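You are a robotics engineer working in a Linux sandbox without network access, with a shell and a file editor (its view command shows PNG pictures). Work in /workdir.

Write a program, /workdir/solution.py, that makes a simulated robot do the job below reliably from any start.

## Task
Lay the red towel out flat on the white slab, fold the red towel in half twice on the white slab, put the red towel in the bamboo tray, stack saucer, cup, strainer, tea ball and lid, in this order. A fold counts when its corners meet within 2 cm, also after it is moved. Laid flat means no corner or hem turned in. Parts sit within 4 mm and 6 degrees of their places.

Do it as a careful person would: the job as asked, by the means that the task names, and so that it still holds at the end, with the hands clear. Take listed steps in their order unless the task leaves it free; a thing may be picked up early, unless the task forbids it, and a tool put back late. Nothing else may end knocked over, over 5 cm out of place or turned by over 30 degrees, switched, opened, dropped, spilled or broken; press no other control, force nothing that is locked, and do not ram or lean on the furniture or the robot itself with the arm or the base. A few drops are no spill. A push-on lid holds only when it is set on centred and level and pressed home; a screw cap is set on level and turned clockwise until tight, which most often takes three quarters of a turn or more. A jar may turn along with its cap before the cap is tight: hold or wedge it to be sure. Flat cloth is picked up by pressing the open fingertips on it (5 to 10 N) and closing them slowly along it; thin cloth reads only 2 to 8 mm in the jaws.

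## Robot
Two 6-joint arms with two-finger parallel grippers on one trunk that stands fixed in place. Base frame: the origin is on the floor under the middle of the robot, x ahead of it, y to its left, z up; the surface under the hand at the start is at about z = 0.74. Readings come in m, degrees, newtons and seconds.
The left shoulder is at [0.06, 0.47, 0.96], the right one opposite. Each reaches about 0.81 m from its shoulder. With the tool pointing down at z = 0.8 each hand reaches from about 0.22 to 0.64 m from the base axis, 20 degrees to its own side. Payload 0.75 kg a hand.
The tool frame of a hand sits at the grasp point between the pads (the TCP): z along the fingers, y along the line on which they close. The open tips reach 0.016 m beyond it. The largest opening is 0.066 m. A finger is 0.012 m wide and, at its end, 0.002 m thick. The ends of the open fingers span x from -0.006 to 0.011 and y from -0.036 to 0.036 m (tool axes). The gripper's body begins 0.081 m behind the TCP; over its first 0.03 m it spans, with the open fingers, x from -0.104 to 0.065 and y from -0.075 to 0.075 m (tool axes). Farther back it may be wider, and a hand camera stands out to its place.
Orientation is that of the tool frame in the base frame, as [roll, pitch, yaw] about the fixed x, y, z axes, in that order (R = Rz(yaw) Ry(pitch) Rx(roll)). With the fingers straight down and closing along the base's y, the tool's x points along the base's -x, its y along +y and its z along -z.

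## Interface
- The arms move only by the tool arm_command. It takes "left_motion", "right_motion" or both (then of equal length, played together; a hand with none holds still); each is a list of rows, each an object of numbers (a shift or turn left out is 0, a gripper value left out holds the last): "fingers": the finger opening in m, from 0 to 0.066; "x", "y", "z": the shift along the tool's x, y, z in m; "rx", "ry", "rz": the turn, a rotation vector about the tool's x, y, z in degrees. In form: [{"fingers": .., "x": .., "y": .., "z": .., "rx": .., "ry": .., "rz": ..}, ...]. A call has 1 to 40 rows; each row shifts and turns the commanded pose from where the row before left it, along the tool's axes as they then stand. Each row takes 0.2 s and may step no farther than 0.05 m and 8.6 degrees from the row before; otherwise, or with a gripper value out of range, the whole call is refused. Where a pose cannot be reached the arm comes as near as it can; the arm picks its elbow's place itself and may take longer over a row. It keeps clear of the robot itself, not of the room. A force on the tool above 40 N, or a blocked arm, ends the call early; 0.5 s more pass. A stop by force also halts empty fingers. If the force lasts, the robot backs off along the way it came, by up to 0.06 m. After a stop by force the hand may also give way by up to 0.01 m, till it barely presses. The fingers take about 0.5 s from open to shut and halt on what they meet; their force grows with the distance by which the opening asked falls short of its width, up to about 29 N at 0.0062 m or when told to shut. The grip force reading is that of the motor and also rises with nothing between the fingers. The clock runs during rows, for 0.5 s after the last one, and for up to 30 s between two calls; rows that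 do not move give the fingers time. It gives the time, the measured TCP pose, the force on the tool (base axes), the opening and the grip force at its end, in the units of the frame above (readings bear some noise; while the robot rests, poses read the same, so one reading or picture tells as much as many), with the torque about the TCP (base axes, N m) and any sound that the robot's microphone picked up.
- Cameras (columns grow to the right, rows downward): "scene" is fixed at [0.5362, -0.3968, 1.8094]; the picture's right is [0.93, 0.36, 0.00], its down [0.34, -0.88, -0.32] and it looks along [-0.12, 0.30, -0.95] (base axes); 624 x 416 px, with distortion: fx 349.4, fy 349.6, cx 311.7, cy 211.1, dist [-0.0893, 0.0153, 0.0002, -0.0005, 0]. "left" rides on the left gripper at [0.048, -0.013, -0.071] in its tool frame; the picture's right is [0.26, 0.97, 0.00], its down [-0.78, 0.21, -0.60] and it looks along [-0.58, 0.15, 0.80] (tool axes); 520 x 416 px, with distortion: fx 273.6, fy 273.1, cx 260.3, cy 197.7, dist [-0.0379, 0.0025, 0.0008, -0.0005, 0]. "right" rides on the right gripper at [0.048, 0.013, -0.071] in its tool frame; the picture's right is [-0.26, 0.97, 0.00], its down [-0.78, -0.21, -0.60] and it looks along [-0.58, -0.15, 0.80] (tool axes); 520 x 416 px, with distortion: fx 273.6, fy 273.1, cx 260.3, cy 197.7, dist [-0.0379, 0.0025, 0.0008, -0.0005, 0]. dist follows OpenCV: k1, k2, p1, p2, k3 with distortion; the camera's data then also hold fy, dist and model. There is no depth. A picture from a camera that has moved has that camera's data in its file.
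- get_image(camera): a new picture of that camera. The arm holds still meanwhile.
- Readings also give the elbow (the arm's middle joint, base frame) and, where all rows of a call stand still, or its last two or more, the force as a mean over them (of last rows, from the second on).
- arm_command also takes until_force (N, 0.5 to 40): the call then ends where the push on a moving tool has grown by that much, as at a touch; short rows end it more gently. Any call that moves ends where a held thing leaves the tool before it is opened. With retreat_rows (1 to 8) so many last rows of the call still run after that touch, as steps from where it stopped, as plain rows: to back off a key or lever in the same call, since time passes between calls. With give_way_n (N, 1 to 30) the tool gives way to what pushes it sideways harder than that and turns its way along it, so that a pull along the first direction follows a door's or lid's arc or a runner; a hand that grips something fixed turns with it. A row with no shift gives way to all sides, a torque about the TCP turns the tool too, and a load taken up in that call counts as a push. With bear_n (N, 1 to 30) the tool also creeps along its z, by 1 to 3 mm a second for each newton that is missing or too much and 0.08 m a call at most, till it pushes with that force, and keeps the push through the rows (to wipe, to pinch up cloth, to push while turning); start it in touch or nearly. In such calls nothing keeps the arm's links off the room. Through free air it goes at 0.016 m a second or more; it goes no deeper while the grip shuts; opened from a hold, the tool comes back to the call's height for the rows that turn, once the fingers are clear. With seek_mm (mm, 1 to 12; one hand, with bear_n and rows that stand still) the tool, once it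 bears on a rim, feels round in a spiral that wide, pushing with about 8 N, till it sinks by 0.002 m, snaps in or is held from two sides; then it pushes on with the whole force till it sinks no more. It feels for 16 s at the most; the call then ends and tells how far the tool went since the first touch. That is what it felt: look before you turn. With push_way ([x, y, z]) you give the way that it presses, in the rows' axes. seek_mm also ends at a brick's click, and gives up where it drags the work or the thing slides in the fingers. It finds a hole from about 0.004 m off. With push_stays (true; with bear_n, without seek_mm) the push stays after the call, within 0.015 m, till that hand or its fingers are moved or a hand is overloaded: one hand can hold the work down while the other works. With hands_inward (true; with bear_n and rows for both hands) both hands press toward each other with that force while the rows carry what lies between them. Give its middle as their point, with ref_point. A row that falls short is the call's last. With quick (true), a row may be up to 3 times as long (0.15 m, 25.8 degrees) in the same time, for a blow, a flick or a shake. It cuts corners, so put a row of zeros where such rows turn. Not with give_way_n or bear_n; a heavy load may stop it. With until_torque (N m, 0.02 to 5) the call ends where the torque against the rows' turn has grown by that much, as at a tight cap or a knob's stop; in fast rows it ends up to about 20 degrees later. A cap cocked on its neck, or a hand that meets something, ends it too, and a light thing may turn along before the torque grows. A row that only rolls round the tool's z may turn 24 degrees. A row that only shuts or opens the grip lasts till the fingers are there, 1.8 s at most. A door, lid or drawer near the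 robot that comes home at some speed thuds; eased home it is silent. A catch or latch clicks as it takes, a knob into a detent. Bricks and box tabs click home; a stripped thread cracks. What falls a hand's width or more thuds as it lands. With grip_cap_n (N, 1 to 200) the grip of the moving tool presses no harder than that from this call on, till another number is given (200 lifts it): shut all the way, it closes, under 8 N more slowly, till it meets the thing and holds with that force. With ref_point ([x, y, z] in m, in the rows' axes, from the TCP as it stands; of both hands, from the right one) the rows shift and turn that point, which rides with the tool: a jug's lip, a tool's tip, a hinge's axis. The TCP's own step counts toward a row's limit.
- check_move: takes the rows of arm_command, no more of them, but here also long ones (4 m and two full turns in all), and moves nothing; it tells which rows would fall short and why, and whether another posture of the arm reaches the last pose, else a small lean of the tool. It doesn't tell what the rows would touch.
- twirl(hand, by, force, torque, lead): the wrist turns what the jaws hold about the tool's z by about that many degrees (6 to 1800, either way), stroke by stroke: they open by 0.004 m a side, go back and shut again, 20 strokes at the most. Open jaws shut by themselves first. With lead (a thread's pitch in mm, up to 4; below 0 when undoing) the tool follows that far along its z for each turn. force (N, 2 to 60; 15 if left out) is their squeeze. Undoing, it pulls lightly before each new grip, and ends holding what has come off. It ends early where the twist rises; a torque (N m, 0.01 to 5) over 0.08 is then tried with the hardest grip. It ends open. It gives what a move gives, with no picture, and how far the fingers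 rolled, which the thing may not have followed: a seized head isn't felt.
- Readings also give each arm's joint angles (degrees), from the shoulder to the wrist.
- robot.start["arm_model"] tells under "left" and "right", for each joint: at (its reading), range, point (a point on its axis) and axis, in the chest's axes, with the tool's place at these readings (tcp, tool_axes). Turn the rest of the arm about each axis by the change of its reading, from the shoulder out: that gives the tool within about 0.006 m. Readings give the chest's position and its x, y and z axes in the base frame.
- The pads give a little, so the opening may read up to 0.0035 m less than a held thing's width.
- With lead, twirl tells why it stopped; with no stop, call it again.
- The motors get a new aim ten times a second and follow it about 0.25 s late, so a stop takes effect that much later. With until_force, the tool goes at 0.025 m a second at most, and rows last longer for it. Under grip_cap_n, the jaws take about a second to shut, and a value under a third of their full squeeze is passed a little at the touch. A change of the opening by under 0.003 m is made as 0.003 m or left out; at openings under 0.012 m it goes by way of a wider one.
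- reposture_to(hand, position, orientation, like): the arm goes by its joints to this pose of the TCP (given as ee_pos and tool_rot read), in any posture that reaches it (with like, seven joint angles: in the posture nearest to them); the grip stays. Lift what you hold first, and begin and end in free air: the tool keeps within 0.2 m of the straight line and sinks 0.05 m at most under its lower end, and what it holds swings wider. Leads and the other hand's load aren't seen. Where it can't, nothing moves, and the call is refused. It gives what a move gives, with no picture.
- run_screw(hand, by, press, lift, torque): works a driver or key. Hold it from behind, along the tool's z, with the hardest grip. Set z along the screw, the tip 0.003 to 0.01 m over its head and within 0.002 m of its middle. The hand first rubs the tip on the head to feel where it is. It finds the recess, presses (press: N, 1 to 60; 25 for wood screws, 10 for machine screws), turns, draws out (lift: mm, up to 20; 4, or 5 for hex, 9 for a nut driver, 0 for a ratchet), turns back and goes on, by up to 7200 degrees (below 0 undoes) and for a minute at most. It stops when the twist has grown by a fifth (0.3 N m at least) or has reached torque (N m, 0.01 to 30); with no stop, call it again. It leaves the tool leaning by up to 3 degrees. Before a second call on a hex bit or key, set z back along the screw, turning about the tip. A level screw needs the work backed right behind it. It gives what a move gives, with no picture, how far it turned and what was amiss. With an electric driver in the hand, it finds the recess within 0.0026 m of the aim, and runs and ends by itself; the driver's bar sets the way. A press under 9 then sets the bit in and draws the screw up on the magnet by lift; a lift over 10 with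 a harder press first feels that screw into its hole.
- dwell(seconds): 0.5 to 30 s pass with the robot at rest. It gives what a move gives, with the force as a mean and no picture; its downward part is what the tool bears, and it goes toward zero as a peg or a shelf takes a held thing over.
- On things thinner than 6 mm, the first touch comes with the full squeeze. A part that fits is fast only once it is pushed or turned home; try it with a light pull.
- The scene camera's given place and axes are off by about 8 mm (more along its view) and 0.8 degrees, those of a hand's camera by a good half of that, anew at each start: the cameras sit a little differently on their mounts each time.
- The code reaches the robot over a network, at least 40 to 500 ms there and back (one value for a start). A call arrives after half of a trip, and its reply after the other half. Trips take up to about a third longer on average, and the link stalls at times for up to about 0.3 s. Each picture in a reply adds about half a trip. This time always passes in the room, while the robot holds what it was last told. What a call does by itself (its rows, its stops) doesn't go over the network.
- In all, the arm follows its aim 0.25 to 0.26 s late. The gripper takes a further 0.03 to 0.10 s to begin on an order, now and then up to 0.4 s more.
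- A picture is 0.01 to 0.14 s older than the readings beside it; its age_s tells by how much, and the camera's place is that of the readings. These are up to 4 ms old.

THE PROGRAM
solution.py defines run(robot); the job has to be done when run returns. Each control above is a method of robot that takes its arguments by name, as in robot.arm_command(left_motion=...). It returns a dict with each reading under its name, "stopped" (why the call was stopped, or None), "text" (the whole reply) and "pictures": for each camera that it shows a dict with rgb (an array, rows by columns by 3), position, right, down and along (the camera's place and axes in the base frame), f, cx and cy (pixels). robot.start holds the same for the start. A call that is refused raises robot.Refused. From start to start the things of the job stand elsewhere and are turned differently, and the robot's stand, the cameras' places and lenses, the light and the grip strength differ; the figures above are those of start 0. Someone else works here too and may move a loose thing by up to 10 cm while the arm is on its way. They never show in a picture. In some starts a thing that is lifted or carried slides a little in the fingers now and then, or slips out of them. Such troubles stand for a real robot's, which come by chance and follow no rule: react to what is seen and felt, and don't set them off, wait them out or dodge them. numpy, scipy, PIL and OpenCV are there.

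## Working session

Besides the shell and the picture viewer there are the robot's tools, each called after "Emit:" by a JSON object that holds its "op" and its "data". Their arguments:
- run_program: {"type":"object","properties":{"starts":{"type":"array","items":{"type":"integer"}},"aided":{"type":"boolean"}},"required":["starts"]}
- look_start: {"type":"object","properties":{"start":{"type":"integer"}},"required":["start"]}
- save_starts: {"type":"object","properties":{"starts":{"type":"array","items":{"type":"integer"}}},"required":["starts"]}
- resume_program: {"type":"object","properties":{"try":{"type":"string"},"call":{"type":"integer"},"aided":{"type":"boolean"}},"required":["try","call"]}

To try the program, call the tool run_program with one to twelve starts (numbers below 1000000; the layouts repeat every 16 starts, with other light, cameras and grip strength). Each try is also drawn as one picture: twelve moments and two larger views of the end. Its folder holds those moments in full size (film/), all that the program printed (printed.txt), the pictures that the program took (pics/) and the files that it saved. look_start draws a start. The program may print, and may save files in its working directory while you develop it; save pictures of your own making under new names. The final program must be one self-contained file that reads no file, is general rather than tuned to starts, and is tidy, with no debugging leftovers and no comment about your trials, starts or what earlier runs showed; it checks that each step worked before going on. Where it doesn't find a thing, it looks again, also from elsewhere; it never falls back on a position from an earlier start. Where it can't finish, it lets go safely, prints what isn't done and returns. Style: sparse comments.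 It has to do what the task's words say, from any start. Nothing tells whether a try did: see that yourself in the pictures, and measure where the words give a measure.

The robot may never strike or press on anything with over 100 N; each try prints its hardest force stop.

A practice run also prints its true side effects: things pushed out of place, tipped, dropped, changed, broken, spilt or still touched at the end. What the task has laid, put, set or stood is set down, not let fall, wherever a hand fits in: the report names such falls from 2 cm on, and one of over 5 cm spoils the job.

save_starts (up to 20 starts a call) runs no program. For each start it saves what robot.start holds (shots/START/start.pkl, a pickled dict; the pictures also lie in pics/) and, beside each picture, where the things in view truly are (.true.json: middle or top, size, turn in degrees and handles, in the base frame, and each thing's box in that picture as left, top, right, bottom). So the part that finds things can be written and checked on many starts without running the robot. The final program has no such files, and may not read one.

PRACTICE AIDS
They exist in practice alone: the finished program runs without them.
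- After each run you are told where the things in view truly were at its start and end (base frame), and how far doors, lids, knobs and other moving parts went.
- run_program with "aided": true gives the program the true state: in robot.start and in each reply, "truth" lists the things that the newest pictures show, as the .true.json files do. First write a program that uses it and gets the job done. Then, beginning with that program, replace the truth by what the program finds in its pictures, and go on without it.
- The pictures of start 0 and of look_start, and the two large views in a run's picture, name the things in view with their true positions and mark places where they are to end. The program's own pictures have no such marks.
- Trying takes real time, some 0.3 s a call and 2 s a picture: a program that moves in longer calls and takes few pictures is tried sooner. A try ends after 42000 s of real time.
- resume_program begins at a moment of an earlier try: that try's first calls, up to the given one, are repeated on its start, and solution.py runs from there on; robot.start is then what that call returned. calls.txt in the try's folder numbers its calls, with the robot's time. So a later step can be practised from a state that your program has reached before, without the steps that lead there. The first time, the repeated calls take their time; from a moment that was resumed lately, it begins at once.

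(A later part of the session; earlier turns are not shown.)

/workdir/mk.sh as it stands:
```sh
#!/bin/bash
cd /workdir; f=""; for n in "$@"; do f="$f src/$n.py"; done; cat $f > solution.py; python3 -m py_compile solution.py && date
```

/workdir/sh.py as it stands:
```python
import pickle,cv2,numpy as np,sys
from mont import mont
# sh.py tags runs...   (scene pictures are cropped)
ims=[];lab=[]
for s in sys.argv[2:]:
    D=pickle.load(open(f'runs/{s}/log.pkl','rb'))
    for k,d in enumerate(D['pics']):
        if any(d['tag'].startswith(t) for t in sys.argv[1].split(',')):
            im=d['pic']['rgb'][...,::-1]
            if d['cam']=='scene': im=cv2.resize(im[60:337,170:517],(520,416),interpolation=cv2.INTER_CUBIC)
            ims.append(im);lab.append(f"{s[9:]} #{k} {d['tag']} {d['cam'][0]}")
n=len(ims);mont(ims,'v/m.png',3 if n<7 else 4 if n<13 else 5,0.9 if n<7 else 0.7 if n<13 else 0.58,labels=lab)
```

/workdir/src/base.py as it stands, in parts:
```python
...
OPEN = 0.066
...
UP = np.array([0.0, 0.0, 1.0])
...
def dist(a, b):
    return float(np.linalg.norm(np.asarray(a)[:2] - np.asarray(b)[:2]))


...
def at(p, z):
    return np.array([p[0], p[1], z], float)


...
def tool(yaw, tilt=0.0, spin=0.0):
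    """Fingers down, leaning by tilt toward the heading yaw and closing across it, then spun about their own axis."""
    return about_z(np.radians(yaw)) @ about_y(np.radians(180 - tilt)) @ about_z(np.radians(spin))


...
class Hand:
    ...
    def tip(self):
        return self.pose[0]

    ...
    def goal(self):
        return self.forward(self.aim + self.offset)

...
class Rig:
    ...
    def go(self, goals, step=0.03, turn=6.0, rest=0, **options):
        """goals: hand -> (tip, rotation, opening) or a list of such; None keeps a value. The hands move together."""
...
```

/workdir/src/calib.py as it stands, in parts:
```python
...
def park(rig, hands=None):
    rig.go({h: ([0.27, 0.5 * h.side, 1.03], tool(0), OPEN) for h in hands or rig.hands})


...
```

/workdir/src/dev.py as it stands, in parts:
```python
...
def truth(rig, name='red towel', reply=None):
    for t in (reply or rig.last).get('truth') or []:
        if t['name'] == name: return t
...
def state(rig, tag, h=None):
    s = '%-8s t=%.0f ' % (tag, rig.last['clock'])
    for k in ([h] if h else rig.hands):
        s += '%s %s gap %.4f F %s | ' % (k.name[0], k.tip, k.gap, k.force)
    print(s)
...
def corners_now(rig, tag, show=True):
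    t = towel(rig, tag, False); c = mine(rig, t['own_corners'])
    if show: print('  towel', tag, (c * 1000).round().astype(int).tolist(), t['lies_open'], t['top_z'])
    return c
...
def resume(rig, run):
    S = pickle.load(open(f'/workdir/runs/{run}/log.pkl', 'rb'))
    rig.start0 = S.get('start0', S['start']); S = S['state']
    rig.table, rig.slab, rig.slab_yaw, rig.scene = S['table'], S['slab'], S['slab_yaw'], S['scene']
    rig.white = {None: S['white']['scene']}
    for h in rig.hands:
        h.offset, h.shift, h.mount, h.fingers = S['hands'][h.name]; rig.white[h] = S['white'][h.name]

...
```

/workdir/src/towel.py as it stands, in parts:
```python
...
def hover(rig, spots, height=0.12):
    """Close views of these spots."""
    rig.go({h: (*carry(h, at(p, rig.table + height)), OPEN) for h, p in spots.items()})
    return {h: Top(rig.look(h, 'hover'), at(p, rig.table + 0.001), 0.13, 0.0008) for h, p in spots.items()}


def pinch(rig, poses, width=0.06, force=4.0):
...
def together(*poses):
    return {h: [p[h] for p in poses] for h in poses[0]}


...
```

View /workdir/v/m.png

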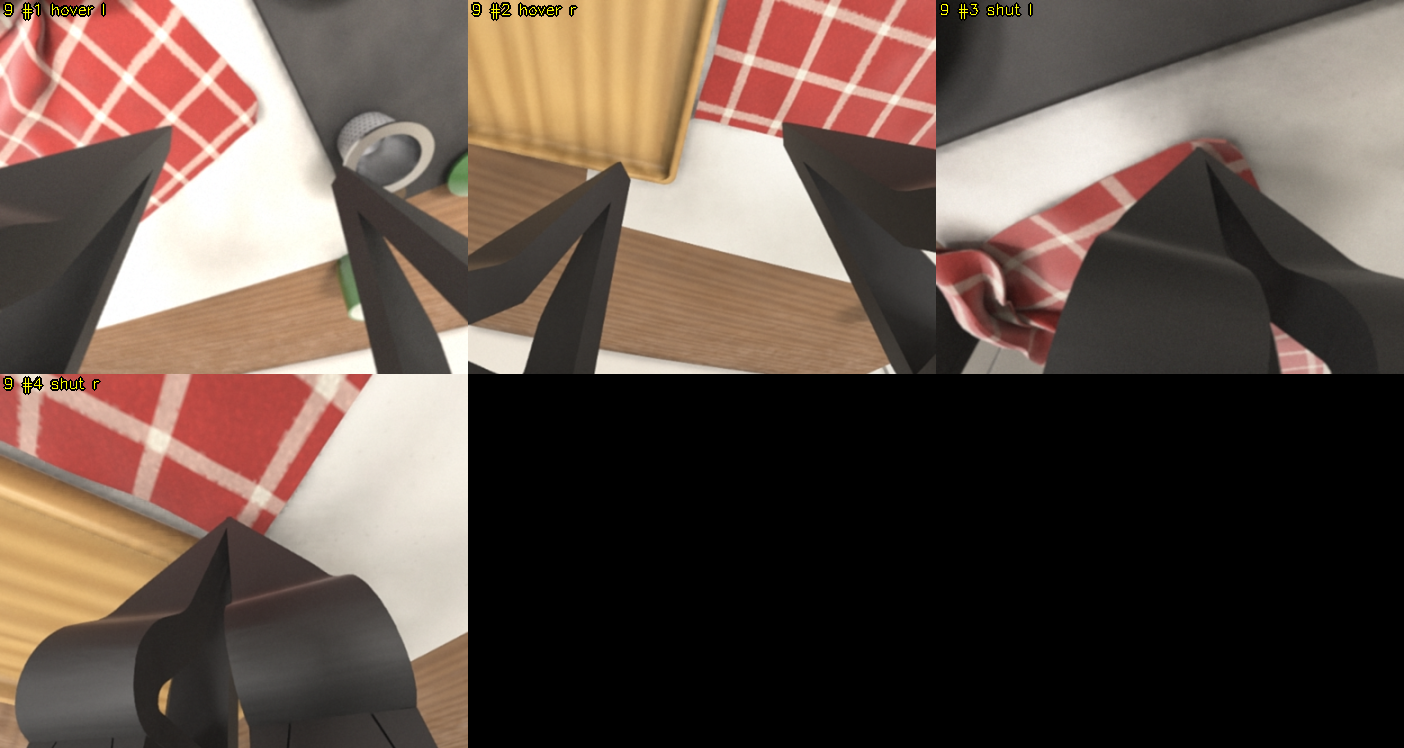

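Emit:
{"op": "resume_program", "data": {"try": "014_start9", "call": 99, "aided": true}}

```text
start 9: the program ran to its end; ended at 217 s after 32 calls; force stops 0; side effects: none; picture: runs/019_start9/film.png
truly, at the start (base frame, m): red towel middle [0.563, 0.052, 0.76], its own corners [[0.603, 0.163, 0.741], [0.512, 0.047, 0.741], [0.54, -0.07, 0.741], [0.663, 0.089, 0.741]], 22% lying open; white slab top [0.448, -0.02, 0.74], turned -90.0 degrees; towel tray top [0.435, -0.298, 0.746], turned -84.0 degrees; green saucer middle [0.303, 0.278, 0.757], turned -137.0 degrees; green tea cup middle [0.668, 0.216, 0.773], turned -141.0 degrees; tea strainer middle [0.464, 0.261, 0.771], turned 169.0 degrees; pressed tea ball middle [0.53, 0.27, 0.762], turned -87.0 degrees; green cup lid middle [0.551, 0.357, 0.766], turned -88.0 degrees; bamboo tray middle [0.435, -0.298, 0.751], turned -84.0 degrees
truly, at the end (base frame, m): red towel middle [0.416, 0.008, 0.742], its own corners [[0.551, -0.191, 0.741], [0.553, 0.196, 0.748], [0.289, 0.205, 0.741], [0.282, -0.181, 0.741]], 96% lying open; white slab top [0.448, -0.02, 0.74], turned -90.0 degrees; towel tray top [0.432, -0.307, 0.746], turned -86.0 degrees; green saucer middle [0.303, 0.278, 0.757], turned -137.0 degrees; green tea cup middle [0.668, 0.216, 0.773], turned -141.0 degrees; tea strainer middle [0.464, 0.261, 0.771], turned 169.0 degrees; pressed tea ball middle [0.53, 0.27, 0.762], turned -87.0 degrees; green cup lid middle [0.551, 0.357, 0.766], turned -88.0 degrees; tea board middle [0.415, 0.309, 0.747], turned -86.0 degrees; bamboo tray middle [0.432, -0.307, 0.751], turned -86.0 degrees
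  towel begin [[492, -184, 744], [402, 190, 753], [290, 157, 755], [251, -179, 768]] 0.78 0.769
   corners [([408.0, 202.0], [0.0, 0.1, 0.5, 0.0, 0.3])]
   corners [([492.0, -186.0], [0.2, 0.2, 0.1, 0.1, 0.3])]
[np.float64(16.584920045905974), np.float64(5.272286647866495)]
!! call not played 183.1 stopped in row 4 (left hand): the held thing left the tool; the commanded pose is now the measured one []
  pinch left down [2.5 0.5 0.9] shut [-0.6 -3.   0.2] gap 0.0052 t 190.6
  pinch right down [-0.1  4.6  0.9] shut [-5.5 12.8  1. ] gap 0.0082 t 190.6
0.28178458318842753 0.27906375777627623 0.0023 0.0032
0.29678458318842754 0.28908531241145774 0.0023 0.0032
  towel taut [[331, -127, 1027], [324, 171, 1029], [307, 207, 826], [286, -172, 808]] 0.19 1.055
  towel laid [[550, -132, 740], [547, 168, 745], [285, 211, 740], [284, -178, 740]] 0.91 0.769
  towel flat [[553, -186, 740], [551, 201, 747], [287, 207, 740], [284, -179, 740]] 0.96 0.75
```

```bash
cd /workdir && python3 sh.py shut,taut,laid,opened,hover,flat 019_start9
```

```text
(no output)
```

View /workdir/v/m.png

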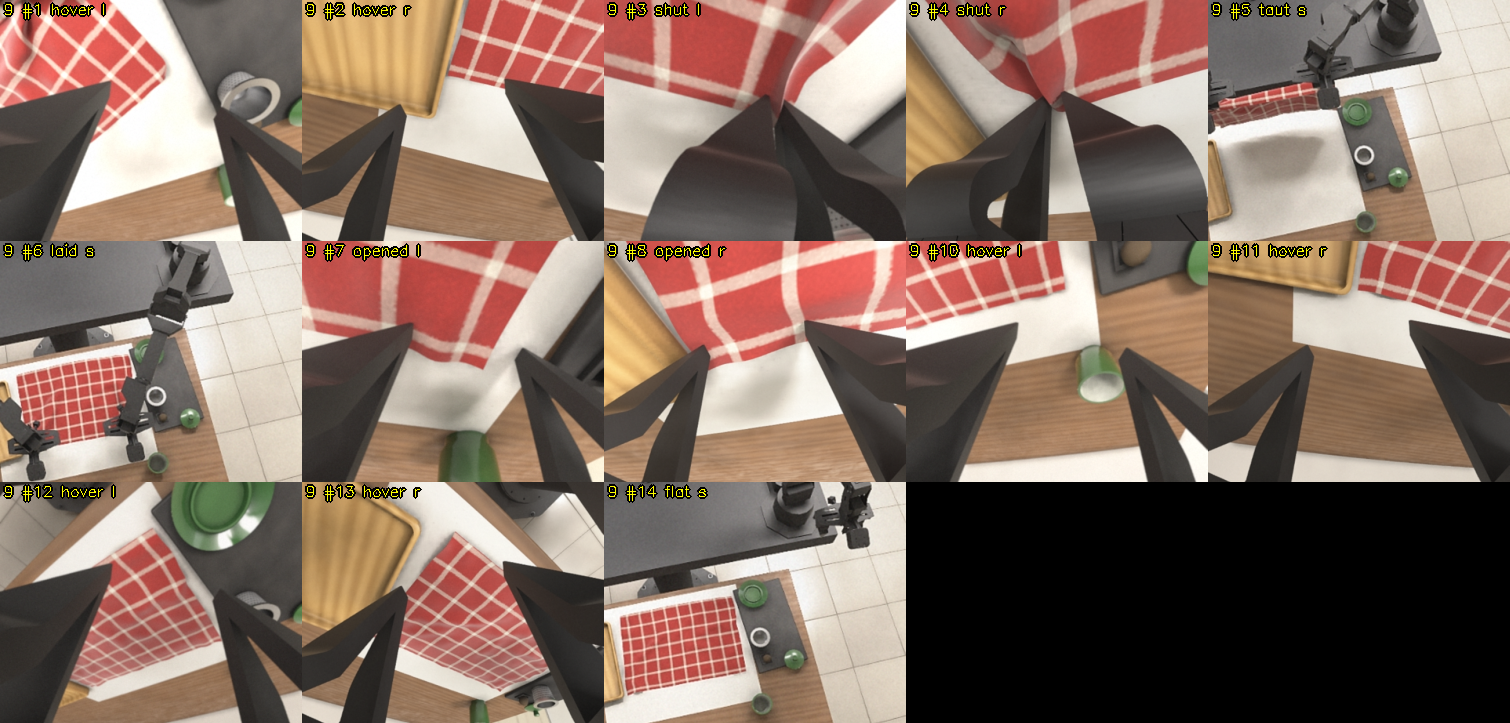

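```bash
cd /workdir
tail -1 runs/019_start9/calls.txt; cat > src/e7.py <<'E'

def job(rig):
    L, R = rig.hands
    resume(rig, '019_start9'); s = rig.slab
    c = corners_now(rig, 'begin')
    mid = {L: (c[1] + c[2]) / 2, R: (c[0] + c[3]) / 2}
    P = {h: (at(m - [0, h.side * 0.016, 0], rig.table), tool(-90 * h.side)) for h, m in mid.items()}
    rig.go({h: (p + 0.12 * UP, Rt, OPEN) for h, (p, Rt) in P.items()})
    ok = pinch(rig, P, width=0.06, force=5)
    corners_now(rig, 'pinched'); state(rig, 'pinched')
    if not ok: return
    y = (L.tip[1] + R.tip[1]) / 2; w = dist(L.tip, R.tip)
    A = lambda x, z, t: {h: ([x, y + h.side * w / 2, rig.table + z], tool(0, t, 90 * h.side)) for h in rig.hands}
    rig.go(together(A(0.42, 0.17, 0), A(0.52, 0.17, 0)), step=0.02)
    corners_now(rig, 'hang'); state(rig, 'hang')
    rig.go(together(A(0.52, 0.125, 10), A(0.45, 0.09, 20), A(0.36, 0.03, 40), A(0.33, 0.012, 40)), step=0.015)
    corners_now(rig, 'laid')
    rig.go({h: [(None, None, 0.008), (None, None, 0.016), (h.goal[0] + [-0.045, 0, 0.004],), (h.goal[0] + [-0.06, 0, 0.06],)] for h in rig.hands}, step=0.015, free=False)
    c = corners_now(rig, 'x', False)
    hover(rig, {L: c[1] - [0.06, 0.03, 0], R: c[0] - [0.06, -0.03, 0]})
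    park(rig)
    corners_now(rig, 'fold'); print(truth(rig, reply=rig.seen))
E
./mk.sh base cam calib cloth dev towel e7
```

```text
131 216.8 s get_image
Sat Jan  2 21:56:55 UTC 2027
```

Emit:
{"op": "resume_program", "data": {"try": "019_start9", "call": 131, "aided": true}}

```text
start 9: the program ran to its end; ended at 255 s after 20 calls; force stops 0; side effects: none; picture: runs/020_start9/film.png
truly, at the start (base frame, m): red towel middle [0.563, 0.052, 0.76], its own corners [[0.603, 0.163, 0.741], [0.512, 0.047, 0.741], [0.54, -0.07, 0.741], [0.663, 0.089, 0.741]], 22% lying open; white slab top [0.448, -0.02, 0.74], turned -90.0 degrees; towel tray top [0.435, -0.298, 0.746], turned -84.0 degrees; green saucer middle [0.303, 0.278, 0.757], turned -137.0 degrees; green tea cup middle [0.668, 0.216, 0.773], turned -141.0 degrees; tea strainer middle [0.464, 0.261, 0.771], turned 169.0 degrees; pressed tea ball middle [0.53, 0.27, 0.762], turned -87.0 degrees; green cup lid middle [0.551, 0.357, 0.766], turned -88.0 degrees; bamboo tray middle [0.435, -0.298, 0.751], turned -84.0 degrees
truly, at the end (base frame, m): red towel middle [0.392, 0.005, 0.742], its own corners [[0.452, -0.194, 0.745], [0.455, 0.198, 0.751], [0.452, 0.2, 0.743], [0.45, -0.191, 0.743]], 51% lying open; white slab top [0.448, -0.02, 0.74], turned -90.0 degrees; towel tray top [0.432, -0.307, 0.746], turned -86.0 degrees; green saucer middle [0.303, 0.278, 0.757], turned -137.0 degrees; green tea cup middle [0.668, 0.216, 0.773], turned -141.0 degrees; tea strainer middle [0.464, 0.261, 0.771], turned 169.0 degrees; pressed tea ball middle [0.53, 0.27, 0.762], turned -87.0 degrees; green cup lid middle [0.551, 0.357, 0.766], turned -88.0 degrees; tea board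 middle [0.415, 0.309, 0.747], turned -86.0 degrees; bamboo tray middle [0.432, -0.307, 0.751], turned -86.0 degrees
  towel begin [[553, -186, 740], [551, 201, 747], [287, 207, 740], [284, -179, 740]] 0.96 0.75
  pinch left down [1.  0.6 0.9] shut [-1.4 -1.  -0.1] gap 0.0025 t 236.6
  pinch right down [-0.2  0.7  0.9] shut [0.7 2.2 0.8] gap 0.0052 t 236.6
  towel pinched [[529, -191, 741], [526, 201, 747], [314, 206, 740], [309, -184, 740]] 0.82 0.796
pinched  t=239 l [0.4179 0.1859 0.7778] gap 0.0025 F [ 1.8 -0.5 -6.1] | r [ 0.4173 -0.1671  0.7768] gap 0.0023 F [-0.7  0.5 -4.8] | 
  towel hang [[543, -188, 790], [541, 201, 795], [533, 205, 798], [528, -183, 790]] 0.13 0.929
hang     t=242 l [0.52   0.1891 0.9108] gap 0.0025 F [-10.    6.8  -3.3] | r [ 0.5204 -0.1673  0.9085] gap 0.0023 F [-10.8  -7.   -2.4] | 
  towel laid [[453, -191, 745], [452, 202, 750], [450, 204, 743], [451, -187, 743]] 0.5 0.767
!! call not played 248.1 None ["left hand out of reach, approached as far as the arm can: row 4 (row 4: the arm would meet the robot's body; short by 0.004 m and 0.0 degrees)"]
  towel fold [[454, -190, 744], [453, 202, 750], [450, 204, 742], [452, -187, 742]] 0.51 0.751
{'name': 'red towel', 'centre': [0.392, 0.005, 0.742], 'corners': [[0.32, 0.201, 0.748], [0.314, -0.189, 0.741], [0.452, -0.194, 0.745], [0.455, 0.198, 0.751]], 'top_z': 0.751, 'own_corners': [[0.452, -0.194, 0.745], [0.455, 0.198, 0.751], [0.452, 0.2, 0.743], [0.45, -0.191, 0.743]], 'lies_open': 0.51}
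```

```bash
cd /workdir && python3 sh.py shut,pinched,hang,laid,hover,fold 020_start9
```

```text
(no output)
```

View /workdir/v/m.png

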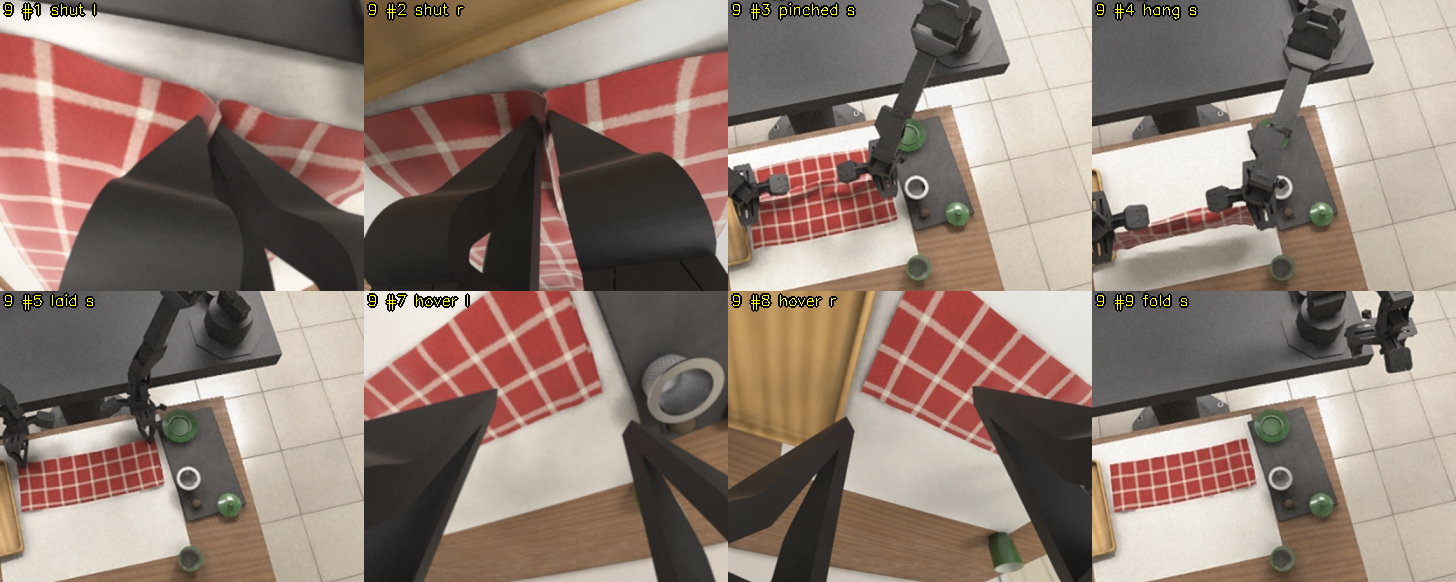

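```bash
cd /workdir && cat mk.sh && wc -l src/*.py && cat src/base.py
```

```text
#!/bin/bash
cd /workdir; f=""; for n in "$@"; do f="$f src/$n.py"; done; cat $f > solution.py; python3 -m py_compile solution.py && date
  248 src/base.py
  118 src/calib.py
  111 src/cam.py
   89 src/cloth.py
   60 src/dev.py
   28 src/e1.py
   53 src/e2.py
   17 src/e3.py
   18 src/e4.py
   44 src/e5.py
   53 src/e6.py
   22 src/e7.py
  192 src/towel.py
   73 src/x.py
 1126 total
import numpy as np
import cv2
from scipy import ndimage, optimize
from scipy.spatial.transform import Rotation as Rot

TIP = np.array([0.003, 0.0, 0.016])     # middle of the fingertips, tool axes
UPPER, FORE, WRIST = np.array([0.0595, 0.0, 0.3]), 0.3, 0.2
LOW = np.radians([-170, -100, 24, -170, 12, -172])
HIGH = np.radians([170, 68, 174, 170, 123, 172])
BAND = np.radians([0.12, 0.7, 0.4, 0.25, 0.22, 0.15])      # how far friction holds a joint behind its order
STIFF = np.array([45.0, 160, 140, 12, 35, 12])              # N m a radian
OPEN = 0.066
SLAB = (0.4, 0.5)
UP = np.array([0.0, 0.0, 1.0])


class Trouble(Exception):
    pass


# ---------------------------------------------------------------- geometry

def unit(v):
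    v = np.asarray(v, float)
    return v / max(np.linalg.norm(v), 1e-9)


def dist(a, b):
    return float(np.linalg.norm(np.asarray(a)[:2] - np.asarray(b)[:2]))


def heading(v):
    return np.degrees(np.arctan2(v[1], v[0]))


def direction(deg):
    return np.array([np.cos(np.radians(deg)), np.sin(np.radians(deg)), 0.0])


def wrap(angle, period=360.0):
    return (angle + period / 2) % period - period / 2


def at(p, z):
    return np.array([p[0], p[1], z], float)


def about_y(a):
    c, s = np.cos(a), np.sin(a)
    return np.array([[c, 0, s], [0, 1, 0], [-s, 0, c]])


def about_z(a):
    c, s = np.cos(a), np.sin(a)
    return np.array([[c, -s, 0], [s, c, 0], [0, 0, 1]])


def turned(vector):
    return cv2.Rodrigues(np.array(vector, float))[0]


def turn_between(Ra, Rb):
    return Rot.from_matrix(Ra.T @ Rb).as_rotvec()


def tool(yaw, tilt=0.0, spin=0.0):
    """Fingers down, leaning by tilt toward the heading yaw and closing across it, then spun about their own axis."""
    return about_z(np.radians(yaw)) @ about_y(np.radians(180 - tilt)) @ about_z(np.radians(spin))


# ---------------------------------------------------------------- arms

class Hand:
    """Poses are those of the fingertips' middle; joint vectors are in radians, without the offsets the motors don't see."""

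    def __init__(self, name, start):
        self.name, self.side = name, 1.0 if name == 'left' else -1.0
        self.shoulder = np.array(start['chest position'], float) + start['arm_model'][name]['point'][1]
        self.offset, self.shift = np.zeros(6), np.zeros(3)
        self.mount = None
        self.read(start)
        self.order = self.aim = self.slack = self.q

    def links(self, q):
        upper = about_z(q[0]) @ about_y(q[1])
        fore = upper @ about_y(q[2])
        R = fore @ about_z(q[3]) @ about_y(q[4]) @ about_z(q[5])
        elbow = self.shoulder + self.shift + upper @ UPPER
        wrist = elbow + FORE * fore[:, 2]
        return elbow, wrist, wrist + WRIST * R[:, 2], R

    def forward(self, q):
        _, _, tcp, R = self.links(q)
        return tcp + R @ TIP, R

    def inverse(self, tip, R, near, straightest=0.0):
        w = tip - R @ TIP - WRIST * R[:, 2] - self.shoulder - self.shift
        upper, crook = np.linalg.norm(UPPER), np.arctan2(UPPER[0], UPPER[2])
        bend = max(np.arccos(np.clip((w @ w - upper ** 2 - FORE ** 2) / (2 * upper * FORE), -1, 1)), straightest - crook)
        rise = np.arctan2(np.hypot(w[0], w[1]), w[2]) - np.arctan2(FORE * np.sin(bend), upper + FORE * np.cos(bend))
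        arm = [np.arctan2(w[1], w[0]), rise - crook, bend + crook]
        M = (about_z(arm[0]) @ about_y(arm[1] + arm[2])).T @ R
        a, b, c = np.arctan2(M[1, 2], M[0, 2]), np.arccos(np.clip(M[2, 2], -1, 1)), np.arctan2(M[2, 1], -M[2, 0])
        return near + wrap(np.array(arm + [a, b, c]) - near, 2 * np.pi)

    def read(self, reply):
        n, s = self.name, -self.side
        j = reply[n + '_joint angles']
        R = Rot.from_euler('xyz', reply[n + '_tool_rot'], degrees=True).as_matrix()
        rough = np.radians([s * j[0], j[1], j[3], s * j[4], j[5], s * j[6]])
        fine = self.inverse(reply[n + '_ee_pos'] + self.shift + R @ TIP, R, rough)
        self.q = fine if np.abs(fine - rough).max() < 0.01 else rough
        self.gap, self.force = reply[n + '_finger_gap'], np.array(reply[n + '_ft_force'], float)

    def order_for(self, aim):
        """The order that brings the joints to aim: friction holds each a dead band behind its order, at slack."""
        change = aim - self.slack
        moves = np.abs(change) > 0.15 * BAND
        self.slack = np.where(moves, self.slack + change, self.slack)
        self.order = np.where(moves, self.slack + np.sign(change) * BAND, self.order)
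        self.aim = aim
        return self.order

    def row(self, a, b):
        (_, _, p, R), (_, _, p2, R2) = self.links(a), self.links(b)
        return [*map(float, R.T @ (p2 - p)), *map(float, np.degrees(turn_between(R, R2)))]

    def pushing(self, force):
        """The aim at which the soft joints push with this force where the fingertips are held up."""
        tip = self.forward(self.aim)[0]
        return self.aim + np.array([(self.forward(self.aim + 1e-4 * e)[0] - tip) @ force for e in np.eye(6)]) / 1e-4 / STIFF

    @property
    def pose(self):
        return self.forward(self.q + self.offset)

    @property
    def tip(self):
        return self.pose[0]

    @property
    def goal(self):
        return self.forward(self.aim + self.offset)

    def bearing(self, p):
        return heading(np.asarray(p)[:2] - self.shoulder[:2])

    def reaches(self, tip, R, spare=0.0):
        q = self.inverse(np.asarray(tip, float), R, np.array([0, 0, 1, 0, 1.0, 0]))
        return bool(np.all(q > LOW + np.radians(spare)) and np.all(q < HIGH - np.radians(spare)))

    def tilt_for(self, tip, yaw, wish=0.0):
        """The tilt nearest to wish with which tip is reached with ease, or None."""
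        tilts = sorted(np.arange(-45.0, 80.0), key=lambda t: abs(t - wish))
        return next((t for t in tilts if self.reaches(tip, tool(yaw, t), 4)), None)

    def lean(self, tip, yaw=None, wish=0.0):
        yaw = self.bearing(tip) if yaw is None else yaw
        tilt = self.tilt_for(tip, yaw, wish)
        if tilt is None:
            raise Trouble(f'the {self.name} hand does not reach {np.round(tip, 2)}')
        return tool(yaw, tilt)


class Rig:
    def __init__(self, robot):
        self.robot = robot
        self.left, self.right = Hand('left', robot.start), Hand('right', robot.start)
        self.hands = (self.left, self.right)
        self.last = robot.start
        self.table = 0.74
        self.scene = None
        self.white = {}

    def send(self, tracks, free=True, **options):
        """tracks: hand -> [(joints, opening)], one a row. True if all rows were played."""
        rows = {h: [] for h in tracks}
        for steps in zip(*tracks.values()):
            before = {h: h.order for h in tracks}
            moves = {h: h.order_for(aim) - before[h] for h, (aim, _) in zip(tracks, steps)}
            sizes = [np.linalg.norm(np.reshape(h.row(before[h], h.order), (2, 3)), axis=1) for h in tracks]
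            n = int(np.max(sizes / np.array([0.045, 7.8]))) + 1
            for h, (_, opening) in zip(tracks, steps):
                for k in range(n):
                    row = dict(zip(('x', 'y', 'z', 'rx', 'ry', 'rz'), h.row(before[h] + moves[h] * k / n, before[h] + moves[h] * (k + 1) / n)))
                    rows[h].append(row if opening is None else dict(row, fingers=float(np.clip(opening, 0, OPEN))))
        played = True
        for k in range(0, len(rows[h]), 40):
            if played:
                self.last = self.robot.arm_command(**{h.name + '_motion': r[k:k + 40] for h, r in rows.items()}, **options)
                played = not (self.last['stopped'] or 'short by' in self.last['text'])
        for h in self.hands:
            h.read(self.last)
        for h in tracks:
            if not played:
                h.order = h.aim = h.slack = h.q
            elif free:
                h.order, h.slack = h.order + h.q - h.slack, h.q
        return played

    def go(self, goals, step=0.03, turn=6.0, rest=0, **options):
        """goals: hand -> (tip, rotation, opening) or a list of such; None keeps a value. The hands move together."""
        goals = {h: g if isinstance(g, list) else [g] for h, g in goals.items()}
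        tracks = {h: [] for h in goals}
        now = {h: h.goal for h in goals}
        for k in range(len(next(iter(goals.values())))):
            legs, n = {}, 1
            for h, g in goals.items():
                tip, R, opening = (tuple(g[k]) + (None, None))[:3]
                tip, R = now[h][0] if tip is None else np.asarray(tip, float), now[h][1] if R is None else R
                legs[h] = (*now[h], tip, turn_between(now[h][1], R), opening)
                n = max(n, np.linalg.norm(tip - now[h][0]) / step, np.degrees(np.linalg.norm(legs[h][3])) / turn)
                now[h] = (tip, R)
            n = int(np.ceil(n - 1e-6))
            for h, (a, Ra, b, w, opening) in legs.items():
                for i in range(1, n + 1):
                    near = (tracks[h][-1][0] if tracks[h] else h.aim) + h.offset
                    q = np.clip(h.inverse(a + (b - a) * i / n, Ra @ turned(w * i / n), near, LOW[2]), LOW, HIGH)
                    tracks[h].append((q - h.offset, opening))
        return self.send({h: t + [t[-1]] * rest for h, t in tracks.items()}, **options)

    def settle(self, hands, within=0.0015, tries=3):
        """Repeats the last aim, till the fingertips are there."""
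        for _ in range(tries):
            off = [h for h in hands if np.linalg.norm(h.tip - h.goal[0]) > within]
            if off:
                self.send({h: [(h.aim, None)] * 2 for h in off})

    def picture(self, camera):
        self.seen = self.robot.get_image(camera=camera)
        return self.seen['pictures'][camera]

    def look(self, hand=None):
        return self.place(View(self.picture(hand.name if hand else 'scene'), hand))

    def place(self, view):
        hand = view.hand
        if self.scene is None:
            return view
        view.white = self.white[hand]
        view.clear = np.ones(view.rgb.shape[:2], np.uint8)
        if hand:
            _, _, tcp, R = hand.links(hand.q + hand.offset)
            view.p, view.R = tcp + R @ hand.mount[0], R @ hand.mount[1]
            view.clear[hand.fingers] = 0
        else:
            view.p, view.R = self.scene
        return view
```

```bash
cd /workdir && cat src/cam.py src/calib.py
```

```text
# ---------------------------------------------------------------- cameras

class View:
    """A picture with the place and axes that its camera really had."""

    def __init__(self, picture, hand=None):
        self.rgb, self.hand = picture['rgb'], hand
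        self.K = np.array([[picture['f'], 0, picture['cx']], [0, picture.get('fy', picture['f']), picture['cy']], [0, 0, 1.0]])
        self.lens = np.array(picture.get('dist', np.zeros(5)), float)
        u, _, v = np.linalg.svd(np.array([picture['right'], picture['down'], picture['along']], float).T)
        self.p, self.R = np.array(picture['position'], float), u @ v
        self.f = self.K[0, 0]

    def pixels(self, points):
        c = (np.asarray(points, float) - self.p) @ self.R
        depth = np.where(c[..., 2] > 1e-3, c[..., 2], np.nan)
        x, y = c[..., 0] / depth, c[..., 1] / depth
        k1, k2, p1, p2, k3 = self.lens
        r = x * x + y * y
        r = np.where(r < 2.5, r, np.nan)
        s = 1 + r * (k1 + r * (k2 + r * k3))
        u, v = x * s + 2 * p1 * x * y + p2 * (r + 2 * x * x), y * s + p1 * (r + 2 * y * y) + 2 * p2 * x * y
        return np.nan_to_num(np.stack([u * self.K[0, 0] + self.K[0, 2], v * self.K[1, 1] + self.K[1, 2]], -1), nan=-1e4)

    def sights(self, pixels):
        """Lines of sight in the camera's own axes."""
        pixels = np.asarray(pixels, float).reshape(-1, 1, 2)
        if not len(pixels):
            return np.zeros((0, 3))
        stop = (cv2.TERM_CRITERIA_COUNT, 20, 0)
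        flat = cv2.undistortPointsIter(pixels, self.K, self.lens, None, None, stop).reshape(-1, 2)
        return np.c_[flat, np.ones(len(flat))]

    def on_plane(self, pixels, z):
        rays = self.sights(pixels) @ self.R.T
        return self.p + rays * ((z - self.p[2]) / np.minimum(rays[:, 2], -1e-3))[:, None]

    def within(self, pixels, margin=2):
        h, w = self.rgb.shape[:2]
        return np.all((pixels >= margin) & (pixels <= np.array([w, h]) - 1 - margin), -1)


def sample(image, pixels):
    pixels = np.asarray(pixels, float)
    if image.ndim == 3:
        return np.stack([sample(image[..., k], pixels) for k in range(image.shape[2])], -1)
    return ndimage.map_coordinates(image, [pixels[..., 1], pixels[..., 0]], order=1, mode='nearest')


def edge_points(image, least):
    """Sub-pixel edge points of a smooth one-channel image, with normals toward the brighter side."""
    gx, gy = cv2.Sobel(image, cv2.CV_32F, 1, 0) / 8, cv2.Sobel(image, cv2.CV_32F, 0, 1) / 8
    size = np.hypot(gx, gy)
    ys, xs = np.nonzero(size[4:-4, 4:-4] > least)
    ys, xs = ys + 4, xs + 4
    points, mid = np.c_[xs, ys].astype(float), size[ys, xs]
    normals = np.c_[gx[ys, xs], gy[ys, xs]] / mid[:, None]
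    back, front = sample(size, points - normals), sample(size, points + normals)
    crest = (mid >= back) & (mid > front)
    shift = 0.5 * (back - front) / np.minimum(back - 2 * mid + front, -1e-6)
    return (points + shift[:, None] * normals)[crest], normals[crest]


def slab_edges(view):
    """Points where white borders on wood, and the normals toward the white."""
    rgb = cv2.GaussianBlur(view.rgb.astype(np.float32), (0, 0), 1.0) + 1
    points, normals = edge_points(np.ascontiguousarray(rgb[..., 2]), 7)
    white, wood = sample(rgb, points + 3.5 * normals), sample(rgb, points - 3.5 * normals)
    r, g, b = (wood / white).T
    keep = (white[:, 2] > 100) & (white[:, 0] < 1.3 * white[:, 2]) & (wood[:, 0] > 55)
    keep &= (r > 1.3 * b) & (r < 2.6 * b) & (r > 1.15 * g) & (r < 1.7 * g) & (g > 1.1 * b)
    return points[keep], normals[keep]


def rectangle(centre, yaw, size, z):
    """Corners, counter-clockwise from the near right one."""
    signs = np.array([[-1, -1], [1, -1], [1, 1], [-1, 1]]) * np.asarray(size) / 2
    return at(centre, z) + np.c_[signs, np.zeros(4)] @ about_z(yaw).T


def find_slab(view, z):
    """Rough centre and yaw of the slab: its edge points vote for them."""
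    points, normals = slab_edges(view)
    spots = view.on_plane(points, z)[:, :2]
    along = view.on_plane(points + normals[:, ::-1] * [1, -1], z)[:, :2] - spots
    inward = view.on_plane(points + normals, z)[:, :2] - spots
    across = along[:, ::-1] * [1, -1] / np.linalg.norm(along, axis=1)[:, None]
    across *= np.sign(np.sum(across * inward, 1))[:, None]
    grid = np.stack(np.meshgrid(np.arange(0.2, 0.8, 0.008), np.arange(-0.4, 0.4, 0.008)), -1).reshape(-1, 2)
    best = (0, None, 0)
    for yaw in np.radians(np.arange(-20, 21, 2)):
        axes, votes = about_z(yaw)[:2, :2], np.zeros(len(grid))
        local, facing, centres = spots @ axes, across @ axes, grid @ axes
        for k in (0, 1):
            for sign in (-1, 1):
                own = local[facing[:, k] * -sign > 0.95][::2]
                near = np.abs(own[:, k] - centres[:, k, None] - sign * SLAB[k] / 2) < 0.008
                near &= np.abs(own[:, 1 - k] - centres[:, 1 - k, None]) < SLAB[1 - k] / 2
                votes += np.sqrt(near.sum(1))
        if votes.max() > best[0]:
            best = (votes.max(), grid[votes.argmax()], yaw)
    return best[1:] if best[0] > 10 else None


def off_line(p, R, sights, a, b):
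    """Angle by which each sight misses the line from a to b, and the line's normal in the picture."""
    normal = R.T @ np.cross(b - p, a - p)
    normal /= np.hypot(normal[0], normal[1])
    return sights @ normal, normal[:2]


def robust_fit(misses, z, scale, rounds=2):
    """Gauss-Newton on misses(z) with outliers played down; z is in units of its prior spread."""
    for _ in range(rounds):
        r = misses(z)
        J = np.array([(misses(z + 1e-3 * e) - r) / 1e-3 for e in np.eye(len(z))]).T
        w = 1 / (scale ** 2 + r ** 2)
        z = z - np.linalg.solve(J.T @ (J * w[:, None]) + np.eye(len(z)), J.T @ (w * r) + z)
    return z


def some(indices, most):
    return indices[np.linspace(0, len(indices) - 1, min(len(indices), most)).astype(int)]


def finger_lines():
    """Outline of the open fingers' ends in tool axes, as the hand camera sees it."""
    lines = [((14.0, 14.7, -14.0), (7.9, 1.9, 16.0)), ((8.35, 0, 15.8), (-2.2, 0, 15.9)), ((-2.2, 0, 15.9), (-11.9, 2.7, -14.0))]
    return [[(np.array(p) / 1000 + [0, OPEN / 2, 0]) * [1, side, 1] for p in line[::side]] for side in (-1, 1) for line in lines]


def calibrate(rig, scene, shots):
    """Fits joint offsets, camera mounts and the slab's place to the slab's edges and the fingers' outline."""
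    found = find_slab(scene, rig.table)
    if found is None:
        raise Trouble('the white slab was not found')
    arm = np.r_[0.015, 0.008, 0.008, 0.035, 0.02, 0.05, [0.007] * 3, [0.006] * 3, 0.3, [0.003] * 3]
    prior = np.r_[0.03, 0.03, 0.03, 0.01, 0.0005, 0.0005, [0.01] * 3, [0.015] * 3, 0.3, arm, arm]
    own = {rig.left: slice(13, 29), rig.right: slice(29, 45)}
    mounts, outlines = {}, {}
    for h in rig.hands:
        view, q = next((v, q) for v, q in shots if v.hand is h)
        _, _, tcp, R = h.links(q)
        mounts[h] = (R.T @ (view.p - tcp), R.T @ view.R)
        backdrop = np.max([v.rgb.max(2) for v, _ in shots if v.hand is h], 0).astype(np.float32)
        points, normals = edge_points(cv2.GaussianBlur(backdrop, (0, 0), 1.0), 15)
        outlines[h] = (view, view.sights(points), -normals)
    sources = [(v, q, (v, v.sights(e[0]), e[1])) for v, q in [(scene, None)] + shots for e in [slab_edges(v)]]

    def mount(x, h):
        return mounts[h][0] + x[own[h]][6:9], turned(x[own[h]][9:12]) @ mounts[h][1]

    def corners(x):
        return rectangle(found[0] + x[:2], found[1] + x[2], SLAB + x[4:6], rig.table + x[3])

    def cases(x):
        """Camera place and axes, the edge shift of its optics, the lines it sees and its edge points."""
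        c = corners(x)
        sides = list(zip(c, np.roll(c, -1, 0)))
        for view, q, edges in sources:
            if q is None:
                yield view.p + x[6:9], turned(x[9:12]) @ view.R, x[12], sides, edges
            else:
                y, (p, R) = x[own[view.hand]], mount(x, view.hand)
                _, _, tcp, Rt = view.hand.links(q + y[:6])
                yield tcp + y[13:] + Rt @ p, Rt @ R, y[12], sides, edges
        for h in rig.hands:
            yield *mount(x, h), 0.0, FINGER, outlines[h]

    z = np.zeros(len(prior))
    for gate, scale in ((45, 10), (25, 5), (12, 2), (5, 1), (2.5, 0.6), (1.5, 0.5)):
        picks = []
        for k, (p, R, _, lines, (view, sights, normals)) in enumerate(cases(z * prior)):
            picks.append([])
            for j, (a, b) in enumerate(lines):
                miss, normal = off_line(p, R, sights, a, b)
                rays = sights @ R.T
                across = np.cross(rays, np.cross(b - a, a - p))
                along = (across @ (p - a)) / (across @ (b - a) + 1e-12)
                fits = np.nonzero((np.abs(miss) * view.f < gate) & (normals @ normal > 0.95) & (along > 0.04) & (along < 0.96))[0]
                if len(fits) >= 8 and (k < len(sources) or gate < 20):
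                    picks[-1].append((j, sights[some(fits, 20 if k < len(sources) else 8)]))

        def misses(z):
            return np.concatenate([off_line(p, R, sights, *lines[j])[0] * edges[0].f - shift
                                   for (p, R, shift, lines, edges), pick in zip(cases(z * prior), picks) for j, sights in pick])

        z = robust_fit(misses, z, scale)
    x, left = z * prior, misses(z)
    for h in rig.hands:
        seen = sum(len(pick) for (v, _, _), pick in zip(sources, picks) if v.hand is h)
        if seen < 10 or np.median(np.abs(left)) > 0.5:
            raise Trouble('the cameras could not be matched to the slab')
    for h in rig.hands:
        h.offset, h.shift, h.mount = x[own[h]][:6], x[own[h]][13:], mount(x, h)
    for h in (None, *rig.hands):
        views = [v for v, _, _ in sources if v.hand is h]
        whites = [sample(v.rgb.astype(np.float32), points + 5 * normals) for v in views for points, normals in [slab_edges(v)]]
        rig.white[h] = np.median(np.concatenate(whites), 0)
    for h in rig.hands:
        dark = np.max([v.rgb.max(2) for v, _ in shots if v.hand is h], 0) < 0.5 * rig.white[h].max()
        parts = ndimage.label(dark)[0]
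        h.fingers = ndimage.binary_dilation(ndimage.binary_fill_holes(np.isin(parts, parts[-1]) & dark), iterations=4)
    rig.scene = (scene.p + x[6:9], turned(x[9:12]) @ scene.R)
    scene.p, scene.R = rig.scene
    rig.slab, rig.slab_yaw = corners(x).mean(0), found[1] + x[2]
    rig.table = rig.slab[2]
    rig.report = (x, left, [len(p) for p in picks])


FINGER = finger_lines()
SURVEY = [(0.26, 0.22, 1.08, -20, 0), (0.52, 0.24, 1.02, -125, 0), (0.33, 0.17, 0.93, -45, 0),
          (0.36, 0.30, 1.03, -50, -18), (0.42, 0.15, 1.0, -80, 25), (0.27, 0.20, 1.0, 15, 0)]


def park(rig, hands=None):
    rig.go({h: ([0.27, 0.5 * h.side, 1.03], tool(0), OPEN) for h in hands or rig.hands})


def survey(rig):
    park(rig)
    scene, shots = rig.look(), []
    for x, y, z, yaw, tilt in SURVEY:
        rig.go({h: ([x, y * h.side, z], tool(yaw * h.side, tilt)) for h in rig.hands}, rest=1)
        shots += [(rig.look(h), h.q) for h in rig.hands]
    calibrate(rig, scene, shots)
    return scene, shots
```

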